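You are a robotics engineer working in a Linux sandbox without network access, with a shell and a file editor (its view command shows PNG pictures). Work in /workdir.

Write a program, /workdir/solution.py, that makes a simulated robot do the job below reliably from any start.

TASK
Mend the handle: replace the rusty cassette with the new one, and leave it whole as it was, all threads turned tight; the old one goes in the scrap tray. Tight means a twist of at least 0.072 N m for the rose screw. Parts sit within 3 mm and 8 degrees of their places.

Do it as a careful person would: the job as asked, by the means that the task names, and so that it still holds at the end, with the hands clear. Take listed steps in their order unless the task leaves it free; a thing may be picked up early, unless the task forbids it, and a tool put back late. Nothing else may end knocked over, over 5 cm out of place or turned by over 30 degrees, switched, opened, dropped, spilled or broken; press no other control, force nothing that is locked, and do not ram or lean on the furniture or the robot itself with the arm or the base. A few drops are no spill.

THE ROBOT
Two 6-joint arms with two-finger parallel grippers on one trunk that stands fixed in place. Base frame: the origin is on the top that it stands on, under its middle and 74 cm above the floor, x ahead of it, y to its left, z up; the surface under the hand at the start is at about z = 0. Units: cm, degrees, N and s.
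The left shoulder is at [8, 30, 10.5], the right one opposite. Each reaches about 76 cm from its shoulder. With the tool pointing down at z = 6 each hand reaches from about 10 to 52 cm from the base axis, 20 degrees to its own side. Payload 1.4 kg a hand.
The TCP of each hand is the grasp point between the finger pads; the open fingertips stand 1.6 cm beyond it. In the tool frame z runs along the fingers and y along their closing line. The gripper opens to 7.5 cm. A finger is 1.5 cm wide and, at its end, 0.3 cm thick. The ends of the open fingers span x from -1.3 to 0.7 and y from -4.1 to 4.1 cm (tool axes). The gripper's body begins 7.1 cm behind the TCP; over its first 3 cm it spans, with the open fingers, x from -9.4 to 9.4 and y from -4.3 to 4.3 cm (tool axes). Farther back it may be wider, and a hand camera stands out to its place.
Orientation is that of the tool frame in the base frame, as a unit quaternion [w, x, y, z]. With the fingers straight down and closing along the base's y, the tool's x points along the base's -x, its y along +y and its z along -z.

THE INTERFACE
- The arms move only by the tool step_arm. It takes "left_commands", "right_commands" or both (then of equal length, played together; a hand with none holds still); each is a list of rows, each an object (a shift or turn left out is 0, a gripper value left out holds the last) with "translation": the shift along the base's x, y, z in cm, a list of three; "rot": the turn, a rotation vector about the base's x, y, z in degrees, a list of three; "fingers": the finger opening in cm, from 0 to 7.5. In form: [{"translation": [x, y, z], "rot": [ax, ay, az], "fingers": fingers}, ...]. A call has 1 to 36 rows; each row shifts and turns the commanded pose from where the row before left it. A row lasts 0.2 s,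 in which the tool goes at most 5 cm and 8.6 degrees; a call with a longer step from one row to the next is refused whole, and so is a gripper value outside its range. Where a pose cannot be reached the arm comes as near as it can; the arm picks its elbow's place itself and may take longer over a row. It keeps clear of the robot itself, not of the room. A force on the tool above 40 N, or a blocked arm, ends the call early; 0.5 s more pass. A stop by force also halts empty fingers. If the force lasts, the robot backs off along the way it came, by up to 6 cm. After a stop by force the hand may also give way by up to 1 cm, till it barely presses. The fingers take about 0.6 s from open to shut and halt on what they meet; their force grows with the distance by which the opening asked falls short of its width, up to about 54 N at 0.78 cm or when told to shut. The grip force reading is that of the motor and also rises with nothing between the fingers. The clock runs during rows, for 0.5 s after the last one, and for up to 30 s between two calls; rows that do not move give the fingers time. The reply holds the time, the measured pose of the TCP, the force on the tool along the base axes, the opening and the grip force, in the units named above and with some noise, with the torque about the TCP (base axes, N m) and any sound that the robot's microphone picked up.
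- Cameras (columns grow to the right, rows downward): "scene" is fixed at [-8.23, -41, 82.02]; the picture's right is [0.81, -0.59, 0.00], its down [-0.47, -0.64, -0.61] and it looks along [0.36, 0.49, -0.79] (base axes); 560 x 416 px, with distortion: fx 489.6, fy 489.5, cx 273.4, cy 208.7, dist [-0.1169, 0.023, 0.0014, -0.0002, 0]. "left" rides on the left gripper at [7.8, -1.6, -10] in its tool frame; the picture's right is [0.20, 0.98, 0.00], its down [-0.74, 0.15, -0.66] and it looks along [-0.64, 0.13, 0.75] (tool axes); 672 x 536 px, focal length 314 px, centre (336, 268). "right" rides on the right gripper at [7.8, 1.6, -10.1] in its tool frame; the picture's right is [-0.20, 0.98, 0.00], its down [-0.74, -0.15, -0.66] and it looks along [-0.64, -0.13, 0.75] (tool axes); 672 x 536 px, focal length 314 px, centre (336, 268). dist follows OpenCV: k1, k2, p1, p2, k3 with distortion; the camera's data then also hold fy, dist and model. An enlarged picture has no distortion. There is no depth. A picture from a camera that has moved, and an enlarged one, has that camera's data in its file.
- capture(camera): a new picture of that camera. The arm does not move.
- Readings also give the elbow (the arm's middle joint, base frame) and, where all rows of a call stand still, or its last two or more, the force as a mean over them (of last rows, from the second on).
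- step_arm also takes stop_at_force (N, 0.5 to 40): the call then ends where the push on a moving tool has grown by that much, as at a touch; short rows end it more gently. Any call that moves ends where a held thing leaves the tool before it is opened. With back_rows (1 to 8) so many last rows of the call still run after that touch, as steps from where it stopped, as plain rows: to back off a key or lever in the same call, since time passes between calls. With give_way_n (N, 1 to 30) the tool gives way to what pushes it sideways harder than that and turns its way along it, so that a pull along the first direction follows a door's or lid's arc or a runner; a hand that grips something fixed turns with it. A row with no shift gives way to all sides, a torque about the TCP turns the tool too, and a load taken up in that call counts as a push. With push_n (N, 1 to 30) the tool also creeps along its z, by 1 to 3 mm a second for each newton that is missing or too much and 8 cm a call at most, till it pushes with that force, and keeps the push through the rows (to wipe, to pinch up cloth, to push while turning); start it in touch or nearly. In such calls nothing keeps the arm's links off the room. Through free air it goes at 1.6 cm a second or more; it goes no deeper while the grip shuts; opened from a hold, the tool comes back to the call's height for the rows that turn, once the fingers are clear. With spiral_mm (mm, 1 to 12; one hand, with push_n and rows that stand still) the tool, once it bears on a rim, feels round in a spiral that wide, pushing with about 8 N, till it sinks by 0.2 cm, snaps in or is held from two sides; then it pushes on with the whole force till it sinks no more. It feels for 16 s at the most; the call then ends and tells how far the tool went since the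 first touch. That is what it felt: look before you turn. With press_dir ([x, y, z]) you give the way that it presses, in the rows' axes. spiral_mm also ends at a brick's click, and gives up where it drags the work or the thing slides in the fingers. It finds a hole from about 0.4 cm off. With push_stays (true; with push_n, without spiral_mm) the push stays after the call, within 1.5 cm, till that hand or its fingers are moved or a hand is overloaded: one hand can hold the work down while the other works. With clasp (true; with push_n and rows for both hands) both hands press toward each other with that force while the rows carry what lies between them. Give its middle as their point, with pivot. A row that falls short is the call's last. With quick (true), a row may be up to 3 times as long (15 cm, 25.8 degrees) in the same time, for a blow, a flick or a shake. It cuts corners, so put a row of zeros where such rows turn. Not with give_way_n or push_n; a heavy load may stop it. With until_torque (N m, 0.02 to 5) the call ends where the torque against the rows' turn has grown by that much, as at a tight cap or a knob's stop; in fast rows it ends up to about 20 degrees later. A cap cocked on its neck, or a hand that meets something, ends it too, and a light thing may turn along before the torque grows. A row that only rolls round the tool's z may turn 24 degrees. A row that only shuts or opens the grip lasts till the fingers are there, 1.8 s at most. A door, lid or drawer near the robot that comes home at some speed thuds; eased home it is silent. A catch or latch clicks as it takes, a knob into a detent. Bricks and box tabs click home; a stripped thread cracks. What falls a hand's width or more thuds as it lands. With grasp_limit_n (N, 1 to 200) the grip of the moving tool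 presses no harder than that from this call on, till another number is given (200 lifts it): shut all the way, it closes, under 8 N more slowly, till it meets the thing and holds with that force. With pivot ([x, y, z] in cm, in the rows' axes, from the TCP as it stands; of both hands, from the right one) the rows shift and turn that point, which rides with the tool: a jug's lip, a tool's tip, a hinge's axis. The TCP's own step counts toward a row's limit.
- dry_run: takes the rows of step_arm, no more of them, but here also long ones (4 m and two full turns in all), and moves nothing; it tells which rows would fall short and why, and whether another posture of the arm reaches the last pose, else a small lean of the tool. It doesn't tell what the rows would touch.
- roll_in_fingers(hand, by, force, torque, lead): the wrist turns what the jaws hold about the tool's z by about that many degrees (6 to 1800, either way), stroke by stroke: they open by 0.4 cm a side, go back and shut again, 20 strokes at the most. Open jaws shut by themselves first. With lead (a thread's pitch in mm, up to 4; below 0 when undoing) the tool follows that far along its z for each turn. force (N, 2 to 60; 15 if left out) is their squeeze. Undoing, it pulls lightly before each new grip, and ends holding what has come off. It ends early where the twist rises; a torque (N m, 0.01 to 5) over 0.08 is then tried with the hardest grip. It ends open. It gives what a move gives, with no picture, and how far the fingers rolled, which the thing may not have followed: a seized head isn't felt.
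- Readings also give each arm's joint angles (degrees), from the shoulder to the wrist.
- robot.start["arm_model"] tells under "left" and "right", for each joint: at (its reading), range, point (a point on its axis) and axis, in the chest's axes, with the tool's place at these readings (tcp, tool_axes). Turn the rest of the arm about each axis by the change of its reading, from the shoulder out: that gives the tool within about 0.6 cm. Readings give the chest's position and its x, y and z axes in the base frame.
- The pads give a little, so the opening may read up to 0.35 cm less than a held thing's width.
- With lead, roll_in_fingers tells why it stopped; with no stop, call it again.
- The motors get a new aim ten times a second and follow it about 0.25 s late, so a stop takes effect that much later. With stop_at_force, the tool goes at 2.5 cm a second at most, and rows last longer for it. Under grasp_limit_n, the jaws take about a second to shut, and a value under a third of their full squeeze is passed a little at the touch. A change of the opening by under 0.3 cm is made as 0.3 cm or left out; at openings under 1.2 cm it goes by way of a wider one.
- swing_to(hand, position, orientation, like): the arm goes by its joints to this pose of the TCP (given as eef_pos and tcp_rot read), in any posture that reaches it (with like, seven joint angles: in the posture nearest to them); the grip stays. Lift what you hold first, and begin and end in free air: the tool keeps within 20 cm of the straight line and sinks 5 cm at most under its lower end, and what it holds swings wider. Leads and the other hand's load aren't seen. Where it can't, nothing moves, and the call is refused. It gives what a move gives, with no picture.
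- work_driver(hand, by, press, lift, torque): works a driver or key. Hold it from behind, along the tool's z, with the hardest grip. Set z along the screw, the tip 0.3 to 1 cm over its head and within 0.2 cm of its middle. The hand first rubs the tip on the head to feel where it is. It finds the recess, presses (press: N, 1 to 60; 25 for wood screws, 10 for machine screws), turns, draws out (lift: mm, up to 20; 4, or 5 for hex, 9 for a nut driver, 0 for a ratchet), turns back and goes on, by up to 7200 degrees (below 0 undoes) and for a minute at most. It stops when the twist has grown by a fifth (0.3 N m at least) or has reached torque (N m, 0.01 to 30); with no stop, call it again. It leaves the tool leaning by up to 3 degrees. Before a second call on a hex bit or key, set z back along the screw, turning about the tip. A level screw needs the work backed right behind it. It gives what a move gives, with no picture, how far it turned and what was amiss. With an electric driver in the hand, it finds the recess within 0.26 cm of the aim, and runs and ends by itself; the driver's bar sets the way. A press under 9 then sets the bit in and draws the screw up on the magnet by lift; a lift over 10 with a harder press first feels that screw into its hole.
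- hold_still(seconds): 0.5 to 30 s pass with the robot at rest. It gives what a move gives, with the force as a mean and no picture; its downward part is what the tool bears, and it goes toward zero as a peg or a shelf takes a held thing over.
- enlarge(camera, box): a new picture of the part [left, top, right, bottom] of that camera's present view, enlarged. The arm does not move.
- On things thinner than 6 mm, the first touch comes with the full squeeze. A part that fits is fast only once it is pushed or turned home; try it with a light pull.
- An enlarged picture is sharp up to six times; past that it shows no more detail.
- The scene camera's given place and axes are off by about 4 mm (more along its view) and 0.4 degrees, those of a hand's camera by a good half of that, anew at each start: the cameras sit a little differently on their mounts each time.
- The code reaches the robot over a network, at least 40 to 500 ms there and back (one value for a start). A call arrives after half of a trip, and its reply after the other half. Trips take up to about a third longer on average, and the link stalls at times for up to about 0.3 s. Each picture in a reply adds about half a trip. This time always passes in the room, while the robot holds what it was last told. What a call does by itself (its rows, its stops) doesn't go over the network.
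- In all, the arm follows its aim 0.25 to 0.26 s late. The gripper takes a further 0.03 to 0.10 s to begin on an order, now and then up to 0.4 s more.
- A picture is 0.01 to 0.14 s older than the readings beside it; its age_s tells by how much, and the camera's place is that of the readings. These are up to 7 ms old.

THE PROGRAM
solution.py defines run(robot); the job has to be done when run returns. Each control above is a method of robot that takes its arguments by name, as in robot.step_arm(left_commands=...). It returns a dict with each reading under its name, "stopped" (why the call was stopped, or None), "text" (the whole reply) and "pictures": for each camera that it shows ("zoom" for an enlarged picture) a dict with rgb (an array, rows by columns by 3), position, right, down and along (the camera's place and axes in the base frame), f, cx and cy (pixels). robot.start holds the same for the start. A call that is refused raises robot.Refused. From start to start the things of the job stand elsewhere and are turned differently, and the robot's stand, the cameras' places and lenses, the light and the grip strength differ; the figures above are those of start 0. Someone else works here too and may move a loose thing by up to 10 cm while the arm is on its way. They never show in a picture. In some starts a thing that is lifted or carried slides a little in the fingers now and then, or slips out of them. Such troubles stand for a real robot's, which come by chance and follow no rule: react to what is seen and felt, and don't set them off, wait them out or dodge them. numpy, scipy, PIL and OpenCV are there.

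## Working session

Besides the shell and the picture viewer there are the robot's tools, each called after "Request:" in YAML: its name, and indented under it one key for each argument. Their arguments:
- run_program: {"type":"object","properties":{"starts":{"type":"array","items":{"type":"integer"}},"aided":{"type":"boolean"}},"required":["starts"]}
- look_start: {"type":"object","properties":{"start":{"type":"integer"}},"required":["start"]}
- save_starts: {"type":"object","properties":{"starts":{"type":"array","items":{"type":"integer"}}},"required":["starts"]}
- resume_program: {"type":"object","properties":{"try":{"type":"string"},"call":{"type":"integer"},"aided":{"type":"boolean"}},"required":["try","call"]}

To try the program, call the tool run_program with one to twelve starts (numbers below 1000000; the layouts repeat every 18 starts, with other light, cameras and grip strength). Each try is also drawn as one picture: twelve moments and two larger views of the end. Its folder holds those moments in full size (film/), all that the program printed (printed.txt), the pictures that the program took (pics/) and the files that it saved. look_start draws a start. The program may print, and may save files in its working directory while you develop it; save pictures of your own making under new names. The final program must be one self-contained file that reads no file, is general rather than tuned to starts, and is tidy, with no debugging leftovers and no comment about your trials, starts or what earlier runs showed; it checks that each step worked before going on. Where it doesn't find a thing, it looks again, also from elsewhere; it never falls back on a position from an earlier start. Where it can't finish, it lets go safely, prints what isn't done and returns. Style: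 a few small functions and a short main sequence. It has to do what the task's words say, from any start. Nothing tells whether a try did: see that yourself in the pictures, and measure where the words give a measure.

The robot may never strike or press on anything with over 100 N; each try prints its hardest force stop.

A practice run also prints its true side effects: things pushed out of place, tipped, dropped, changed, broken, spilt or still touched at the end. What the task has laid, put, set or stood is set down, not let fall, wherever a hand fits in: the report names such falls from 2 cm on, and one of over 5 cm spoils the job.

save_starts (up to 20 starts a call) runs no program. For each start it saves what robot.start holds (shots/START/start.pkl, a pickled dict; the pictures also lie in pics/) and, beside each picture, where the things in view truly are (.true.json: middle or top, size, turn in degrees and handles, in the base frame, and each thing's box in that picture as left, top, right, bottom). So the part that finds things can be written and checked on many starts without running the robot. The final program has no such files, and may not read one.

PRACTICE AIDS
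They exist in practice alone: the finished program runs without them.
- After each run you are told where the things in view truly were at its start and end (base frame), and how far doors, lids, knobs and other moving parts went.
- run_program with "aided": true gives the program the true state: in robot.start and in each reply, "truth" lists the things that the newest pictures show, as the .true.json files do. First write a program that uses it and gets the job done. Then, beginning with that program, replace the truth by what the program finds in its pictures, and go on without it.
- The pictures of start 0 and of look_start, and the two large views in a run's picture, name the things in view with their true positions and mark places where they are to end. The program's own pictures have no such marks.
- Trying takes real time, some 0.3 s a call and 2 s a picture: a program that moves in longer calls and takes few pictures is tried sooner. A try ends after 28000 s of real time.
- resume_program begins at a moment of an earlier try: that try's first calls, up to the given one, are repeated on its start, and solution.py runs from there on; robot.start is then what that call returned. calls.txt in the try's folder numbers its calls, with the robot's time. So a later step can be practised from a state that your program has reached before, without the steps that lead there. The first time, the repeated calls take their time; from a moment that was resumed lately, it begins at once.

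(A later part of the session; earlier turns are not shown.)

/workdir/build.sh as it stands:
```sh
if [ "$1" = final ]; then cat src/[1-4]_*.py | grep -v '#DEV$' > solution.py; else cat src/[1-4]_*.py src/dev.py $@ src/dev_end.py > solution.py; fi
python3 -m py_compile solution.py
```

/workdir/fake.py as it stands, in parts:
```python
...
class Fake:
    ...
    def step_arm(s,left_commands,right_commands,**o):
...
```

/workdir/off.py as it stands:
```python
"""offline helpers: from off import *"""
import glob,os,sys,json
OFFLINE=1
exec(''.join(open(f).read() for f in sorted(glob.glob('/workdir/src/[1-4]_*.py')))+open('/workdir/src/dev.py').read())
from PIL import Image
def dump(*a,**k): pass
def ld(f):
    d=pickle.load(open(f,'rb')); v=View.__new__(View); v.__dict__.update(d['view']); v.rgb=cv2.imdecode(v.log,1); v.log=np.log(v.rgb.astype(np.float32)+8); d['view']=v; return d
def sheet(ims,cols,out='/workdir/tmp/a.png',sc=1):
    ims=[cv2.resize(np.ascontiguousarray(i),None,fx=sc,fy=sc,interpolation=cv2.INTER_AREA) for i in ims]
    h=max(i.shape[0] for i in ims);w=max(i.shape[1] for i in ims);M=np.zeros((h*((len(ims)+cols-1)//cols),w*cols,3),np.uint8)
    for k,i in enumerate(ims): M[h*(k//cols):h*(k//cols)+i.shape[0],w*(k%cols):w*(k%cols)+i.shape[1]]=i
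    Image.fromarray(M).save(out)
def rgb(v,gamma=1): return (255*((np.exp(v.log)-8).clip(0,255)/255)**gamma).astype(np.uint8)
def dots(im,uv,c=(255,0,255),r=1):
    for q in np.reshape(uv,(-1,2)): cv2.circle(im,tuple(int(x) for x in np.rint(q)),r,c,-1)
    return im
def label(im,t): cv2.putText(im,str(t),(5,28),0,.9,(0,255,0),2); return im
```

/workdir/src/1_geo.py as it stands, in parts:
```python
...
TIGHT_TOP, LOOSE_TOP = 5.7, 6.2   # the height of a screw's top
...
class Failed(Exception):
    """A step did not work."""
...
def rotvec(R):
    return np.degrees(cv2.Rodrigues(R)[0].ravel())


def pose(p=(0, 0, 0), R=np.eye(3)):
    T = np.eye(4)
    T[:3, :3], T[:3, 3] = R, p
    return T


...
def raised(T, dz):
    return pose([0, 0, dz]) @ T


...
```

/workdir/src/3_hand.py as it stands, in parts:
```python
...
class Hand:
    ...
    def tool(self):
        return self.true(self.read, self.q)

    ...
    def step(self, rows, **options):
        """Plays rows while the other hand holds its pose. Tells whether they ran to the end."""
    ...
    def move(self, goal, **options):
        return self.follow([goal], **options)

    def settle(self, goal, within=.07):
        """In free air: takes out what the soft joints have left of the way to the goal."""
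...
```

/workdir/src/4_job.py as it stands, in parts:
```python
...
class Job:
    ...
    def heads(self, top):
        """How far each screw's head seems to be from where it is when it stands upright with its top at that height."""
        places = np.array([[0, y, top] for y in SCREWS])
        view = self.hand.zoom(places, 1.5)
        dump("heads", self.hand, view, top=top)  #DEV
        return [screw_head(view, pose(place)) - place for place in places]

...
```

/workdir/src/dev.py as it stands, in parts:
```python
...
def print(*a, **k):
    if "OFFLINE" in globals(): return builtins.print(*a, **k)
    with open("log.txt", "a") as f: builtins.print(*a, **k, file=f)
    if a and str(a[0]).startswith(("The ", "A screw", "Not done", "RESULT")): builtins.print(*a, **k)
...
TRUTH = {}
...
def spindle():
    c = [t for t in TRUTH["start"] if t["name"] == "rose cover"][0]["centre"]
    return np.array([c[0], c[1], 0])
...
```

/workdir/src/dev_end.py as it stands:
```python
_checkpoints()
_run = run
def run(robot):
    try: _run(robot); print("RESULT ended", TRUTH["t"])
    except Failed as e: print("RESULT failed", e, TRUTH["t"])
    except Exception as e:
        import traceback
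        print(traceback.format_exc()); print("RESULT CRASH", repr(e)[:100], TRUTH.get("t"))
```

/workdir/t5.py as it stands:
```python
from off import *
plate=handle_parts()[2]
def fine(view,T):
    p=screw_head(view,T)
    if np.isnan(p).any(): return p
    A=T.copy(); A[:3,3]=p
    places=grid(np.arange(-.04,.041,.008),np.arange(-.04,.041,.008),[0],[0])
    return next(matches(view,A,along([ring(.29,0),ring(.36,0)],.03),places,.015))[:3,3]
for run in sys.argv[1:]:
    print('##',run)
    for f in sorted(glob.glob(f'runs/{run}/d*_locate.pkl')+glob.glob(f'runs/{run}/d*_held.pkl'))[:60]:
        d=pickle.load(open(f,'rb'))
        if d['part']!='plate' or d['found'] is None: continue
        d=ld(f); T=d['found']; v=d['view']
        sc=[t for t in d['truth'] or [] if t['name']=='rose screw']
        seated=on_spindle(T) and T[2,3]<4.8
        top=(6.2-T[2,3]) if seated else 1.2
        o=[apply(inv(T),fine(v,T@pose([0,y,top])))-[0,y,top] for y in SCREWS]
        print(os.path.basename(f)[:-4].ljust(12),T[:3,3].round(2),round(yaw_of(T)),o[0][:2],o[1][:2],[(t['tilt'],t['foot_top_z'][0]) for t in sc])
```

```bash
cd /workdir && OMP_NUM_THREADS=1 python3 t5.py 034_start112 034_start115 034_start116 034_start119 034_start109 034_start113 2>&1 | awk '/##/{print;next} {if ($0 ~ /held/ && $0 ~ / 9\.[0-9]+ ?\]/ || $0 ~ / 4\.[0-9]+ ?\]/) print}' | cut -c1-130
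```

```text
## 034_start112
d016_locate  [ 0.06 -0.    4.53] 1 [0.04 0.01] [-0.   -0.02] [(0, 3.3), (0, 3.3)]
d028_held    [0.01 0.2  9.31] 0 [-0.    0.03] [0.18 0.  ] [(0, 7.6), (0, 7.5)]
d035_locate  [-0.1  -0.01  4.55] -3 [-0.06 -0.02] [-0.36 -0.16] [(0, 3.3), (10, 3.2)]
d037_locate  [0.04 0.02 4.54] -4 [-0.09 -0.02] [-0.38 -0.16] [(0, 3.3), (10, 3.2)]
d038_held    [ 0.13 -0.18  9.5 ] 0 [-0.05 -0.05] [ 0.5  -0.05] [(3, 7.6), (26, 8.0)]
d042_locate  [-0.07  0.04  4.54] 0 [-0.37  0.03] [-0.39 -0.18] [(12, 3.3), (21, 3.4)]
d044_locate  [0.01 0.   4.55] -1 [-0.37 -0.02] [-0.38 -0.12] [(12, 3.4), (84, 3.1)]
d045_held    [0.12 0.09 9.4 ] -1 [ 0.22 -0.11] [nan nan] [(0, 7.7), (84, 3.1)]
d049_locate  [-0.05  0.07  4.56] 0 [-0.    0.01] [-0.39 -0.13] [(0, 3.3), (84, 3.1)]
d051_locate  [0.01 0.02 4.55] 0 [-0.01  0.  ] [-0.38 -0.11] [(0, 3.3), (84, 3.1)]
d052_held    [-0.03 -0.05  9.46] 0 [-0.03  0.  ] [-0.29 -0.07] [(4, 7.6), (84, 3.1)]
d056_locate  [-0.04  0.06  4.53] 0 [ 0.02 -0.02] [-0.42 -0.15] [(0, 3.3), (84, 3.1)]
d058_locate  [-0.03  0.06  4.54] 0 [ 0.02 -0.02] [-0.38 -0.11] [(0, 3.3), (84, 3.1)]
d059_held    [-0.14 -0.11  9.47] -1 [ 0.01 -0.02] [-0.19 -0.14] [(4, 7.5), (84, 3.1)]
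d063_locate  [-0.07  0.    4.55] 1 [0.02 0.03] [-0.41 -0.16] [(0, 3.3), (84, 3.1)]
d065_locate  [-0.   -0.05  4.55] 1 [0.02 0.03] [-0.39 -0.11] [(0, 3.3), (84, 3.1)]
d066_held    [-0.    0.03  9.51] 0 [-0.02  0.01] [nan nan] [(1, 7.7), (84, 3.1)]
d070_locate  [-0.   -0.02  4.54] 0 [-0.03  0.03] [-0.39 -0.12] [(0, 3.3), (84, 3.1)]
d072_locate  [ 0.02 -0.01  4.54] 0 [-0.03  0.03] [-0.38 -0.12] [(0, 3.3), (84, 3.1)]
d073_held    [-0.06 -0.16  9.45] 0 [-0.02  0.03] [nan nan] [(0, 7.7), (84, 3.1)]
d077_locate  [0.   0.01 4.54] 0 [-0.03  0.02] [-0.38 -0.12] [(0, 3.3), (84, 3.1)]
d079_locate  [0.03 0.   4.55] 0 [-0.03  0.02] [-0.39 -0.1 ] [(0, 3.3), (84, 3.1)]
d080_held    [ 0.01 -0.05  9.25] 0 [-0.03  0.02] [nan nan] [(2, 7.5), (84, 3.1)]
d084_locate  [-0.06 -0.01  4.55] 0 [0.03 0.04] [-0.38 -0.12] [(0, 3.3), (84, 3.1)]
d086_locate  [-0.04 -0.04  4.55] 0 [0.03 0.04] [-0.36 -0.12] [(0, 3.3), (84, 3.1)]
d087_held    [ 0.02 -0.04  9.38] 1 [-0.06 -0.01] [-0.33 -0.1 ] [(7, 7.4), (84, 3.1)]
d091_locate  [-0.    0.06  4.54] 0 [-0.02 -0.02] [-0.47 -0.17] [(0, 3.3), (84, 3.1)]
d093_locate  [0.02 0.05 4.54] 0 [-0.03 -0.03] [-0.38 -0.12] [(0, 3.3), (84, 3.1)]
d094_held    [0.11 0.04 9.51] 0 [-0.03 -0.04] [-0.28 -0.13] [(3, 7.7), (84, 3.1)]
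d098_locate  [ 0.08 -0.04  4.53] 0 [-0.03 -0.02] [-0.42 -0.14] [(0, 3.3), (84, 3.1)]
## 034_start115
d016_locate  [-0.03  0.01  4.53] -2 [-0.02  0.01] [ 0.08 -0.06] [(0, 3.3), (0, 3.3)]
d030_held    [-0.01  0.03  9.55] 0 [-0.03  0.03] [ 0.04 -0.06] [(1, 7.8), (1, 7.9)]
d035_locate  [-0.06  0.04  4.52] -1 [-0.06 -0.24] [ 0.02 -0.02] [(6, 3.4), (0, 3.3)]
d037_locate  [0.01 0.01 4.52] -1 [-0.05 -0.24] [ 0.02 -0.02] [(6, 3.4), (0, 3.3)]
d038_held    [0.04 0.07 9.49] 0 [-0.06  0.03] [0.03 0.03] [(0, 7.8), (0, 7.7)]
d045_locate  [-0.05 -0.02  4.48] -1 [-0.08  0.03] [-0.01  0.04] [(0, 3.3), (0, 3.3)]
d047_locate  [ 0.02 -0.06  4.5 ] -1 [-0.07  0.03] [-0.    0.04] [(0, 3.3), (0, 3.3)]
d052_held    [ 0.1  -0.17  9.18] 0 [-0.03  0.03] [0.01 0.03] [(0, 7.5), (0, 7.5)]
d059_locate  [ 0.04 -0.1   4.54] 0 [-0.03  0.02] [-0.01  0.01] [(0, 3.3), (0, 3.3)]
d061_locate  [ 0.03 -0.05  4.49] 0 [-0.04  0.03] [-0.03  0.03] [(0, 3.3), (0, 3.3)]
d067_held    [-0.02  0.    9.23] 0 [ 0.01 -0.03] [-0.03 -0.02] [(0, 7.5), (0, 7.5)]
d071_locate  [-0.07  0.    4.55] 1 [0.22 0.09] [-0.27  0.11] [(6, 3.4), (5, 3.3)]
d073_locate  [-0.02 -0.06  4.52] 1 [0.22 0.09] [-0.28  0.12] [(6, 3.4), (5, 3.3)]
d074_held    [-0.25 -0.    9.22] 0 [-0.23 -0.13] [0.05 0.04] [(1, 7.5), (1, 7.5)]
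d084_locate  [-0.03 -0.03  4.54] -2 [-0.05 -0.03] [ 0.09 -0.02] [(0, 3.3), (0, 3.3)]
## 034_start116
d018_locate  [-0.06  0.02  4.54] 0 [-0.03  0.  ] [ 0.02 -0.01] [(0, 3.3), (0, 3.3)]
d031_held    [0.2  0.18 9.3 ] 0 [-0.03 -0.03] [ 0.05 -0.05] [(1, 7.5), (1, 7.5)]
d038_locate  [-0.07  0.03  4.65] -2 [-0.11 -0.05] [ 0.01 -0.08] [(0, 3.3), (0, 3.3)]
d040_locate  [0.01 0.07 4.58] -1 [-0.05 -0.05] [ 0.04 -0.06] [(0, 3.3), (0, 3.3)]
d044_held    [-0.01  0.04  9.25] 0 [-0.03 -0.03] [ 0.07 -0.02] [(1, 7.5), (1, 7.4)]
d049_locate  [-0.01  0.02  4.66] -2 [0.42 0.22] [-0.03 -0.06] [(17, 3.4), (0, 3.3)]
d051_locate  [ 0.03 -0.    4.52] -1 [0.52 0.26] [ 0.02 -0.01] [(17, 3.4), (0, 3.3)]
d052_held    [0.14 0.09 9.59] 0 [ 0.24 -0.1 ] [-0.   -0.03] [(1, 7.9), (1, 7.8)]
d061_locate  [-0.01 -0.01  4.55] 3 [ 0.12 -0.01] [-0.08  0.  ] [(0, 3.3), (0, 3.3)]
d063_locate  [0.04 0.05 4.6 ] 3 [ 0.06 -0.02] [-0.13 -0.02] [(0, 3.3), (0, 3.3)]
d067_held    [-0.05  0.11  9.43] 0 [0.08 0.  ] [-0.04 -0.01] [(0, 7.7), (0, 7.6)]
d072_locate  [-0.05 -0.02  4.62] 2 [ 0.01 -0.01] [-0.13 -0.02] [(0, 3.3), (0, 3.3)]
## 034_start119
d016_locate  [0.   0.01 4.55] 0 [-0.    0.02] [-0.03  0.  ] [(0, 3.3), (0, 3.3)]
d028_held    [0.   0.1  9.46] 0 [-0.07 -0.04] [-0.07 -0.05] [(0, 7.7), (0, 7.7)]
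d034_locate  [0.07 0.01 4.5 ] 0 [-0.06 -0.03] [-0.04 -0.02] [(0, 3.3), (0, 3.3)]
d036_locate  [0.03 0.05 4.52] -1 [-0.07 -0.03] [-0.02 -0.03] [(0, 3.3), (0, 3.3)]
d040_held    [0.03 0.13 9.22] 0 [-0.04  0.06] [-0.17 -0.08] [(0, 7.5), (0, 7.5)]
d049_locate  [-0.   -0.05  4.51] 1 [ 0.01 -0.01] [ 0.55 -0.24] [(0, 3.3), (16, 3.3)]
d051_locate  [0.02 0.03 4.51] 2 [ 0.02 -0.01] [ 0.54 -0.25] [(0, 3.3), (16, 3.3)]
d052_held    [-0.09 -0.    9.36] 0 [ 0.05 -0.02] [ 0.21 -0.06] [(4, 7.5), (4, 7.7)]
d060_locate  [-0.03  0.12  4.53] -2 [-0.07 -0.01] [0.07 0.  ] [(0, 3.3), (0, 3.3)]
d062_locate  [-0.02  0.02  4.55] -2 [-0.08  0.01] [0.07 0.01] [(0, 3.3), (0, 3.3)]
d066_held    [0.07 0.   9.34] 0 [-0.13 -0.03] [ 0.03 -0.02] [(0, 7.6), (0, 7.6)]
d075_locate  [ 0.07 -0.01  4.53] -3 [-0.11 -0.03] [ 0.07 -0.02] [(0, 3.3), (0, 3.3)]
## 034_start109
d016_locate  [-0.02  0.02  4.54] 0 [-0.01  0.03] [-0.02  0.01] [(0, 3.3), (0, 3.3)]
d028_held    [0.04 0.14 9.38] 0 [-0.    0.03] [ 0.01 -0.  ] [(0, 7.6), (0, 7.6)]
d034_locate  [0.02 0.07 4.61] 0 [-0.04 -0.01] [-0.03 -0.02] [(0, 3.3), (0, 3.3)]
d036_locate  [-0.04  0.01  4.54] 0 [-0.   -0.01] [0.02 0.  ] [(0, 3.3), (0, 3.3)]
d040_held    [-0.07  0.19  9.17] 0 [ 0.02 -0.05] [ 0.02 -0.05] [(1, 7.4), (1, 7.4)]
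d045_locate  [-0.03  0.08  4.59] 0 [-0.01 -0.05] [ 0.01 -0.06] [(0, 3.3), (0, 3.3)]
d047_locate  [-0.04  0.06  4.55] 0 [ 0.02 -0.04] [ 0.02 -0.04] [(0, 3.3), (0, 3.3)]
d049_locate  [0.01 0.07 4.53] 0 [ 0.04 -0.04] [ 0.04 -0.06] [(0, 3.3), (0, 3.3)]
d050_locate  [0.   0.08 4.57] 0 [ 0.01 -0.05] [ 0.02 -0.05] [(0, 3.3), (0, 3.3)]
d054_held    [-0.1   0.14  9.21] 0 [0.01 0.  ] [0.03 0.  ] [(1, 7.5), (1, 7.4)]
d059_locate  [-0.15 -0.01  4.57] -1 [-0.02 -0.02] [ 0.03 -0.02] [(0, 3.3), (0, 3.3)]
## 034_start113
d016_locate  [0.01 0.01 4.52] -1 [-0.03  0.  ] [ 0.08 -0.04] [(0, 3.3), (0, 3.3)]
d028_held    [-0.17 -0.09  9.24] 0 [-0.03  0.  ] [ 0.06 -0.05] [(1, 7.5), (1, 7.5)]
d033_locate  [-0.06 -0.01  4.56] -2 [-0.03  0.02] [0.12 0.02] [(0, 3.3), (0, 3.3)]
d035_locate  [ 0.02 -0.03  4.5 ] -2 [-0.05  0.02] [0.07 0.03] [(0, 3.3), (0, 3.3)]
d039_held    [ 0.08 -0.    9.29] 1 [-0.06 -0.04] [0.05 0.01] [(0, 7.6), (0, 7.6)]
d045_locate  [ 0.03 -0.    4.52] -1 [-0.07 -0.02] [ 0.02 -0.01] [(0, 3.3), (0, 3.3)]
d047_locate  [0.06 0.   4.5 ] -2 [-0.08 -0.02] [0.02 0.  ] [(0, 3.3), (0, 3.3)]
d049_locate  [-0.01  0.05  4.51] -1 [-0.03 -0.03] [ 0.06 -0.02] [(0, 3.3), (0, 3.3)]
d050_locate  [-0.01  0.02  4.51] -1 [-0.   -0.03] [ 0.05 -0.02] [(0, 3.3), (0, 3.3)]
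d052_locate  [-0.02  0.03  4.53] -1 [ 0.01 -0.02] [ 0.02 -0.04] [(0, 3.3), (0, 3.3)]
d053_locate  [-0.01  0.02  4.52] 0 [ 0.02 -0.02] [ 0.03 -0.03] [(0, 3.3), (0, 3.3)]
d058_held    [0.09 0.08 9.2 ] 1 [-0.03 -0.06] [-0.    0.03] [(0, 7.5), (0, 7.5)]
d062_locate  [ 0.07 -0.01  4.53] 0 [-0.04 -0.04] [-0.03 -0.04] [(0, 3.3), (0, 3.3)]
```

```bash
cd /workdir && awk '/=== STEP 11/{f=1} /=== STEP 12/{print; exit} f' runs/035_start125/log.txt | grep -v -E "hanging|line up" | cut -c1-160; n=$(grep "=== STEP 12" runs/035_start125/log.txt | awk '{print $7}'); sed -n "$((n-12)),$((n+1))p" runs/035_start125/calls.txt | cut -c1-250; ls runs/035_start125 | grep -v pkl; ls runs/035_start125/pics | tail -30 | tr '\n' ' '
```

```text
=== STEP 11 bring after call 318 t 645.1
PLAN plate right yaw -15 lean 0 645.1 call 318
   door right 2 of 2 0.1 [-0.  0.  0.] [ 0.03 -0.01 -0.06]
   see plate [ 6.46 -5.39  3.48] -45 -> [-0.01  0.   -0.03] [ 0.   0.  -0.1] 0.88 | err [ 0.  0. -0.] 0 
   lowered [-0.2 -0.2 -0.1] [-0.01  0.08  0.1 ] [0.15 0.01 0.02]
   gripped 4.86 [ 0.19 -0.03  0.37] [0.01 0.07 0.06]
   lifted 4.86 [-0.1 -1.1 -2.1] [ 0.22 -0.05  0.19]
   to [0.  0.  4.5] 0 yaw 30 658.8 call 328
   door right 4 of 4 0.6 [-0.01  0.01 -0.03] [-0.03 -0.    0.07]
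   see plate [0.03 0.08 9.15] -0 -> [0.05 0.08 0.06] [ 0.2 -0.2 -0.1] 0.82 | err [ 0.1 -0.   0. ] -0 
   lowered [-0.7 -0.3  0.1] [ 0.04 -0.03  0.06] [0.01 0.2  0.22]
   door right 4 of 4 0.4 [0.   0.01 0.  ] [ 0.03 -0.04  0.02]
   lowered [ 0.2  0.3 -0.2] [ 0.05 -0.01  0.16] [ 0.11  0.03 -0.11]
   door right 4 of 4 1.1 [ 0.02 -0.02  0.01] [-0.05 -0.04  0.04]
   lowered [2.2 0.2 5.5] [ 0.26  0.11 -0.06] [ 0.34 -0.86  0.13]
   see plate [0.  0.  4.5] 0 -> [ 0.   -0.07  0.03] [ 0.1  0.2 -0.3] 0.82 | err [ 0.  -0.1  0. ] -0 
=== STEP 12 start_screws after call 382 t 711.5
370 699.6 s enlarge
371 700.1 s enlarge
372 701.4 s step_arm
373 702.5 s step_arm
374 703.6 s step_arm
375 704.8 s step_arm
376 705.0 s enlarge
377 705.6 s enlarge
378 707.5 s step_arm
379 708.6 s step_arm
380 710.1 s step_arm
381 711.5 s step_arm
382 711.7 s enlarge
383 714.1 s step_arm
calls.txt
film
film.png
log.txt
pics
printed.txt
solution.py
710_right.json 710_right.png 723_zoom.json 723_zoom.png 725_zoom.json 725_zoom.png 730_right.json 730_right.png 731_zoom.json 731_zoom.png 732_zoom.json 732_zoom.png 734_right.json 734_right.png 746_zoom.json 746_zoom.png 748_zoom.json 748_zoom.png 753_right.json 753_right.png 754_zoom.json 754_zoom.png 755_zoom.json 755_zoom.png 758_right.json 758_right.png 767_zoom.json 767_zoom.png 769_zoom.json 769_zoom.png 
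```

```bash
cd /workdir && cat > t6.py <<'E'
from off import *
fs=sorted(glob.glob('runs/035_start125/d03[5-9]*.pkl'))+sorted(glob.glob('runs/035_start126/d03[3-5]*.pkl'))
ims=[label(rgb(ld(f)['view']),f[14:]) for f in fs if 'tip' not in f]
sheet(ims,4,sc=.7)
E
python3 t6.py
```

```text
(no output)
```

View /workdir/tmp/a.png

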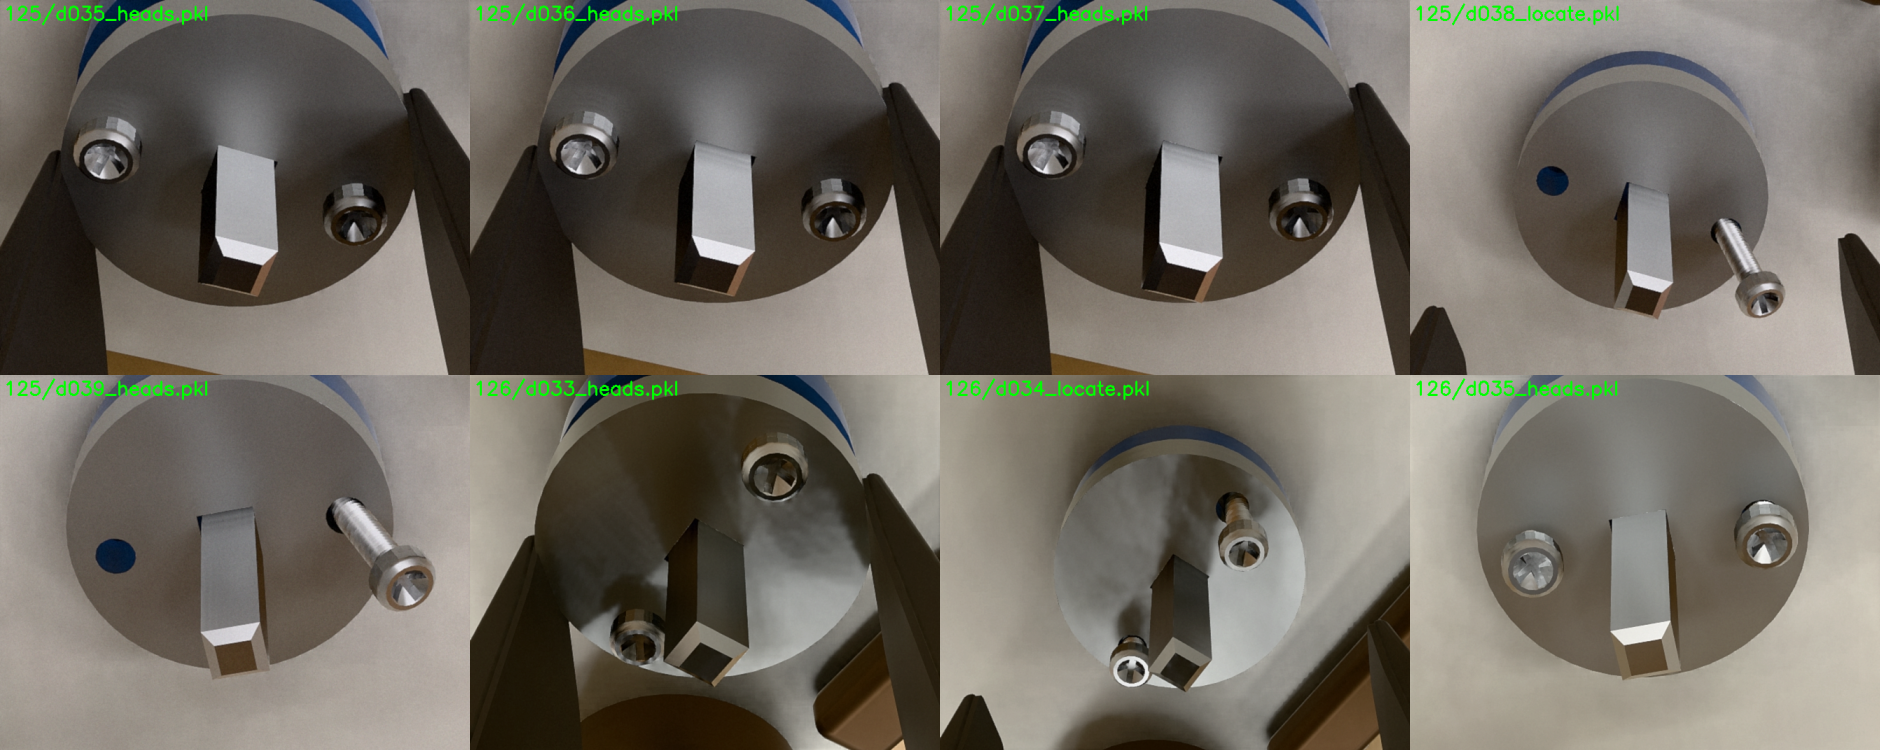

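```bash
cd /workdir && cat runs/035_start125/pics/$(ls runs/035_start125/pics | grep -E "^(6[0-9][0-9]|70[0-9])_zoom.json" | tail -2 | head -1) | head -c 600; echo; cat > solution.py <<'E'
import numpy as np
def run(robot):
    s=robot.start
    print(s["right_eef_pos"],s["right_force"],s["right_grip_width"],s.get("stopped"))
    r=robot.enlarge(camera="right",box=[230,190,440,358])
    print([(t["name"],t["centre"],t.get("tilt"),t["yaw"],t["foot_top_z"]) for t in r["truth"] if t["name"] in("rose screw","rose plate","new cassette")])
E
```

```text
{"position": [23.05, -15.33, 22.76], "right": [0.2191, 0.9757, -0.006], "down": [0.7218, -0.158, 0.6739], "along": [0.6565, -0.1519, -0.7388], "f": 1885.1, "cx": 306.0, "cy": 607.0, "age_s": 0.02}
```

Request:
resume_program:
  try: "035_start125"
  call: 378
  aided: true

```text
start 125: the program ran to its end; ended at 708 s after 1 calls; force stops 0; side effects: handle plate is still touched; picture: runs/036_start125/film.png
truly, at the start (base frame, cm): new cassette middle [27.1, -38.9, 0.5], turned 119.0 degrees; rose cover middle [33.0, -17.5, 4.8], turned -90.0 degrees; door lever middle [33.0, -12.6, 8.1], turned -90.0 degrees; handle scrap top [50.7, 11.6, 0.4], turned -58.0 degrees; door handle leaflet middle [61.9, -22.7, 13.3], turned -106.0 degrees; scrap tray middle [50.7, 11.6, 1.1], turned -58.0 degrees; cross screwdriver middle [22.3, 1.5, 1.5], turned -106.0 degrees
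truly, at the end (base frame, cm): new cassette middle [33.0, -17.5, 4.0], turned 85.0 degrees; rose plate middle [33.0, -17.5, 4.9], turned -90.0 degrees; rose screw middle [33.1, -15.5, 5.9], turned 120.0 degrees; rose screw middle [14.8, -13.6, 0.3], turned 61.0 degrees; rose cover middle [29.1, -10.5, 4.8], turned -61.0 degrees; door lever middle [27.5, -20.3, 2.8], turned -90.0 degrees; rusty cassette middle [51.0, 11.7, 0.9], turned -58.0 degrees; handle scrap top [50.7, 11.6, 0.4], turned -58.0 degrees; cross screwdriver middle [22.3, 1.5, 1.5], turned -106.0 degrees; door handle leaflet middle [61.9, -22.7, 13.3], turned -106.0 degrees; scrap tray middle [50.7, 11.6, 1.1], turned -58.0 degrees
[33.26, -17.06, 6.15] [3.4, -0.2, 5.5] 4.86 None
[('new cassette', [33.0, -17.5, 4.0], 0, 85.0, [3.5, 4.5]), ('rose plate', [33.0, -17.5, 4.9], 1, -90.0, [4.5, 5.4]), ('rose screw', [33.1, -15.5, 5.9], 18, 120.0, [4.3, 7.4])]
```

```bash
cd /workdir && cat > solution.py <<'E'
import numpy as np
def run(robot):
    for k in range(8):
        s=robot.step_arm(right_commands=[{"translation":[0,0,-.15]},{}],left_commands=[{},{}])
        r=robot.enlarge(camera="right",box=[250,200,420,336])
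        print(s["right_eef_pos"],s["right_force"],s.get("heard"),[(t["centre"],t.get("tilt"),t["yaw"],t["foot_top_z"][0]) for t in r["truth"] if t["name"] in("rose screw","rose plate")],[t["yaw"] for t in r["truth"] if t["name"]=="new cassette"])
E
```

```text
(no output)
```

Request:
resume_program:
  try: "035_start125"
  call: 377
  aided: true

```text
start 125: the program ran to its end; ended at 718 s after 16 calls; force stops 0; side effects: handle plate is still touched; picture: runs/037_start125/film.png
truly, at the start (base frame, cm): new cassette middle [27.1, -38.9, 0.5], turned 119.0 degrees; rose cover middle [33.0, -17.5, 4.8], turned -90.0 degrees; door lever middle [33.0, -12.6, 8.1], turned -90.0 degrees; handle scrap top [50.7, 11.6, 0.4], turned -58.0 degrees; door handle leaflet middle [61.9, -22.7, 13.3], turned -106.0 degrees; scrap tray middle [50.7, 11.6, 1.1], turned -58.0 degrees; cross screwdriver middle [22.3, 1.5, 1.5], turned -106.0 degrees
truly, at the end (base frame, cm): new cassette middle [33.0, -17.5, 4.0], turned 89.0 degrees; rose plate middle [33.0, -17.5, 4.9], turned -91.0 degrees; rose screw middle [33.0, -15.7, 4.7], turned -29.0 degrees; rose screw middle [33.0, -19.3, 4.7], turned -107.0 degrees; rose cover middle [29.1, -10.5, 4.8], turned -61.0 degrees; door lever middle [27.5, -20.3, 2.8], turned -90.0 degrees; rusty cassette middle [51.0, 11.7, 0.9], turned -58.0 degrees; handle scrap top [50.7, 11.6, 0.4], turned -58.0 degrees; cross screwdriver middle [22.3, 1.5, 1.5], turned -106.0 degrees; door handle leaflet middle [61.9, -22.7, 13.3], turned -106.0 degrees; scrap tray middle [50.7, 11.6, 1.1], turned -58.0 degrees
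[33.0, -17.26, 7.08] [0.2, 0.0, -0.9] None [([33.0, -17.5, 5.8], 0, -91.0, 5.4), ([33.0, -15.7, 5.2], 0, -29.0, 3.7), ([33.0, -19.4, 5.2], 0, -111.0, 3.7)] [90.0]
[32.97, -17.16, 6.92] [-0.4, -1.2, -0.3] None [([33.0, -17.5, 5.7], 0, -91.0, 5.3), ([33.0, -15.7, 5.0], 0, -29.0, 3.6), ([33.0, -19.4, 5.0], 0, -111.0, 3.6)] [90.0]
[33.01, -17.18, 6.77] [0.0, 0.2, 0.3] None [([33.0, -17.5, 5.5], 0, -91.0, 5.1), ([33.0, -15.7, 4.9], 0, -29.0, 3.4), ([33.0, -19.3, 4.8], 0, -107.0, 3.4)] [89.0]
[32.98, -17.21, 6.62] [0.5, 0.5, -0.3] None [([33.0, -17.5, 5.3], 0, -91.0, 4.9), ([33.0, -15.7, 4.7], 0, -29.0, 3.3), ([33.0, -19.3, 4.7], 0, -107.0, 3.3)] [89.0]
[32.96, -17.17, 6.47] [1.3, 0.8, -0.6] None [([33.0, -17.5, 5.2], 0, -91.0, 4.8), ([33.0, -15.7, 4.7], 0, -29.0, 3.3), ([33.0, -19.3, 4.7], 0, -107.0, 3.3)] [89.0]
[32.97, -17.21, 6.38] [1.7, -0.5, 0.0] None [([33.0, -17.5, 5.1], 0, -91.0, 4.7), ([33.0, -15.7, 4.7], 0, -29.0, 3.3), ([33.0, -19.3, 4.7], 0, -107.0, 3.3)] [89.0]
[32.97, -17.21, 6.21] [0.7, -0.2, -0.7] None [([33.0, -17.5, 4.9], 0, -91.0, 4.5), ([33.0, -15.7, 4.7], 0, -29.0, 3.3), ([33.0, -19.3, 4.7], 0, -107.0, 3.3)] [89.0]
[32.98, -17.2, 6.16] [1.6, 0.5, 4.2] None [([33.0, -17.5, 4.9], 0, -91.0, 4.5), ([33.0, -15.7, 4.7], 0, -29.0, 3.3), ([33.0, -19.3, 4.7], 0, -107.0, 3.3)] [89.0]
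```

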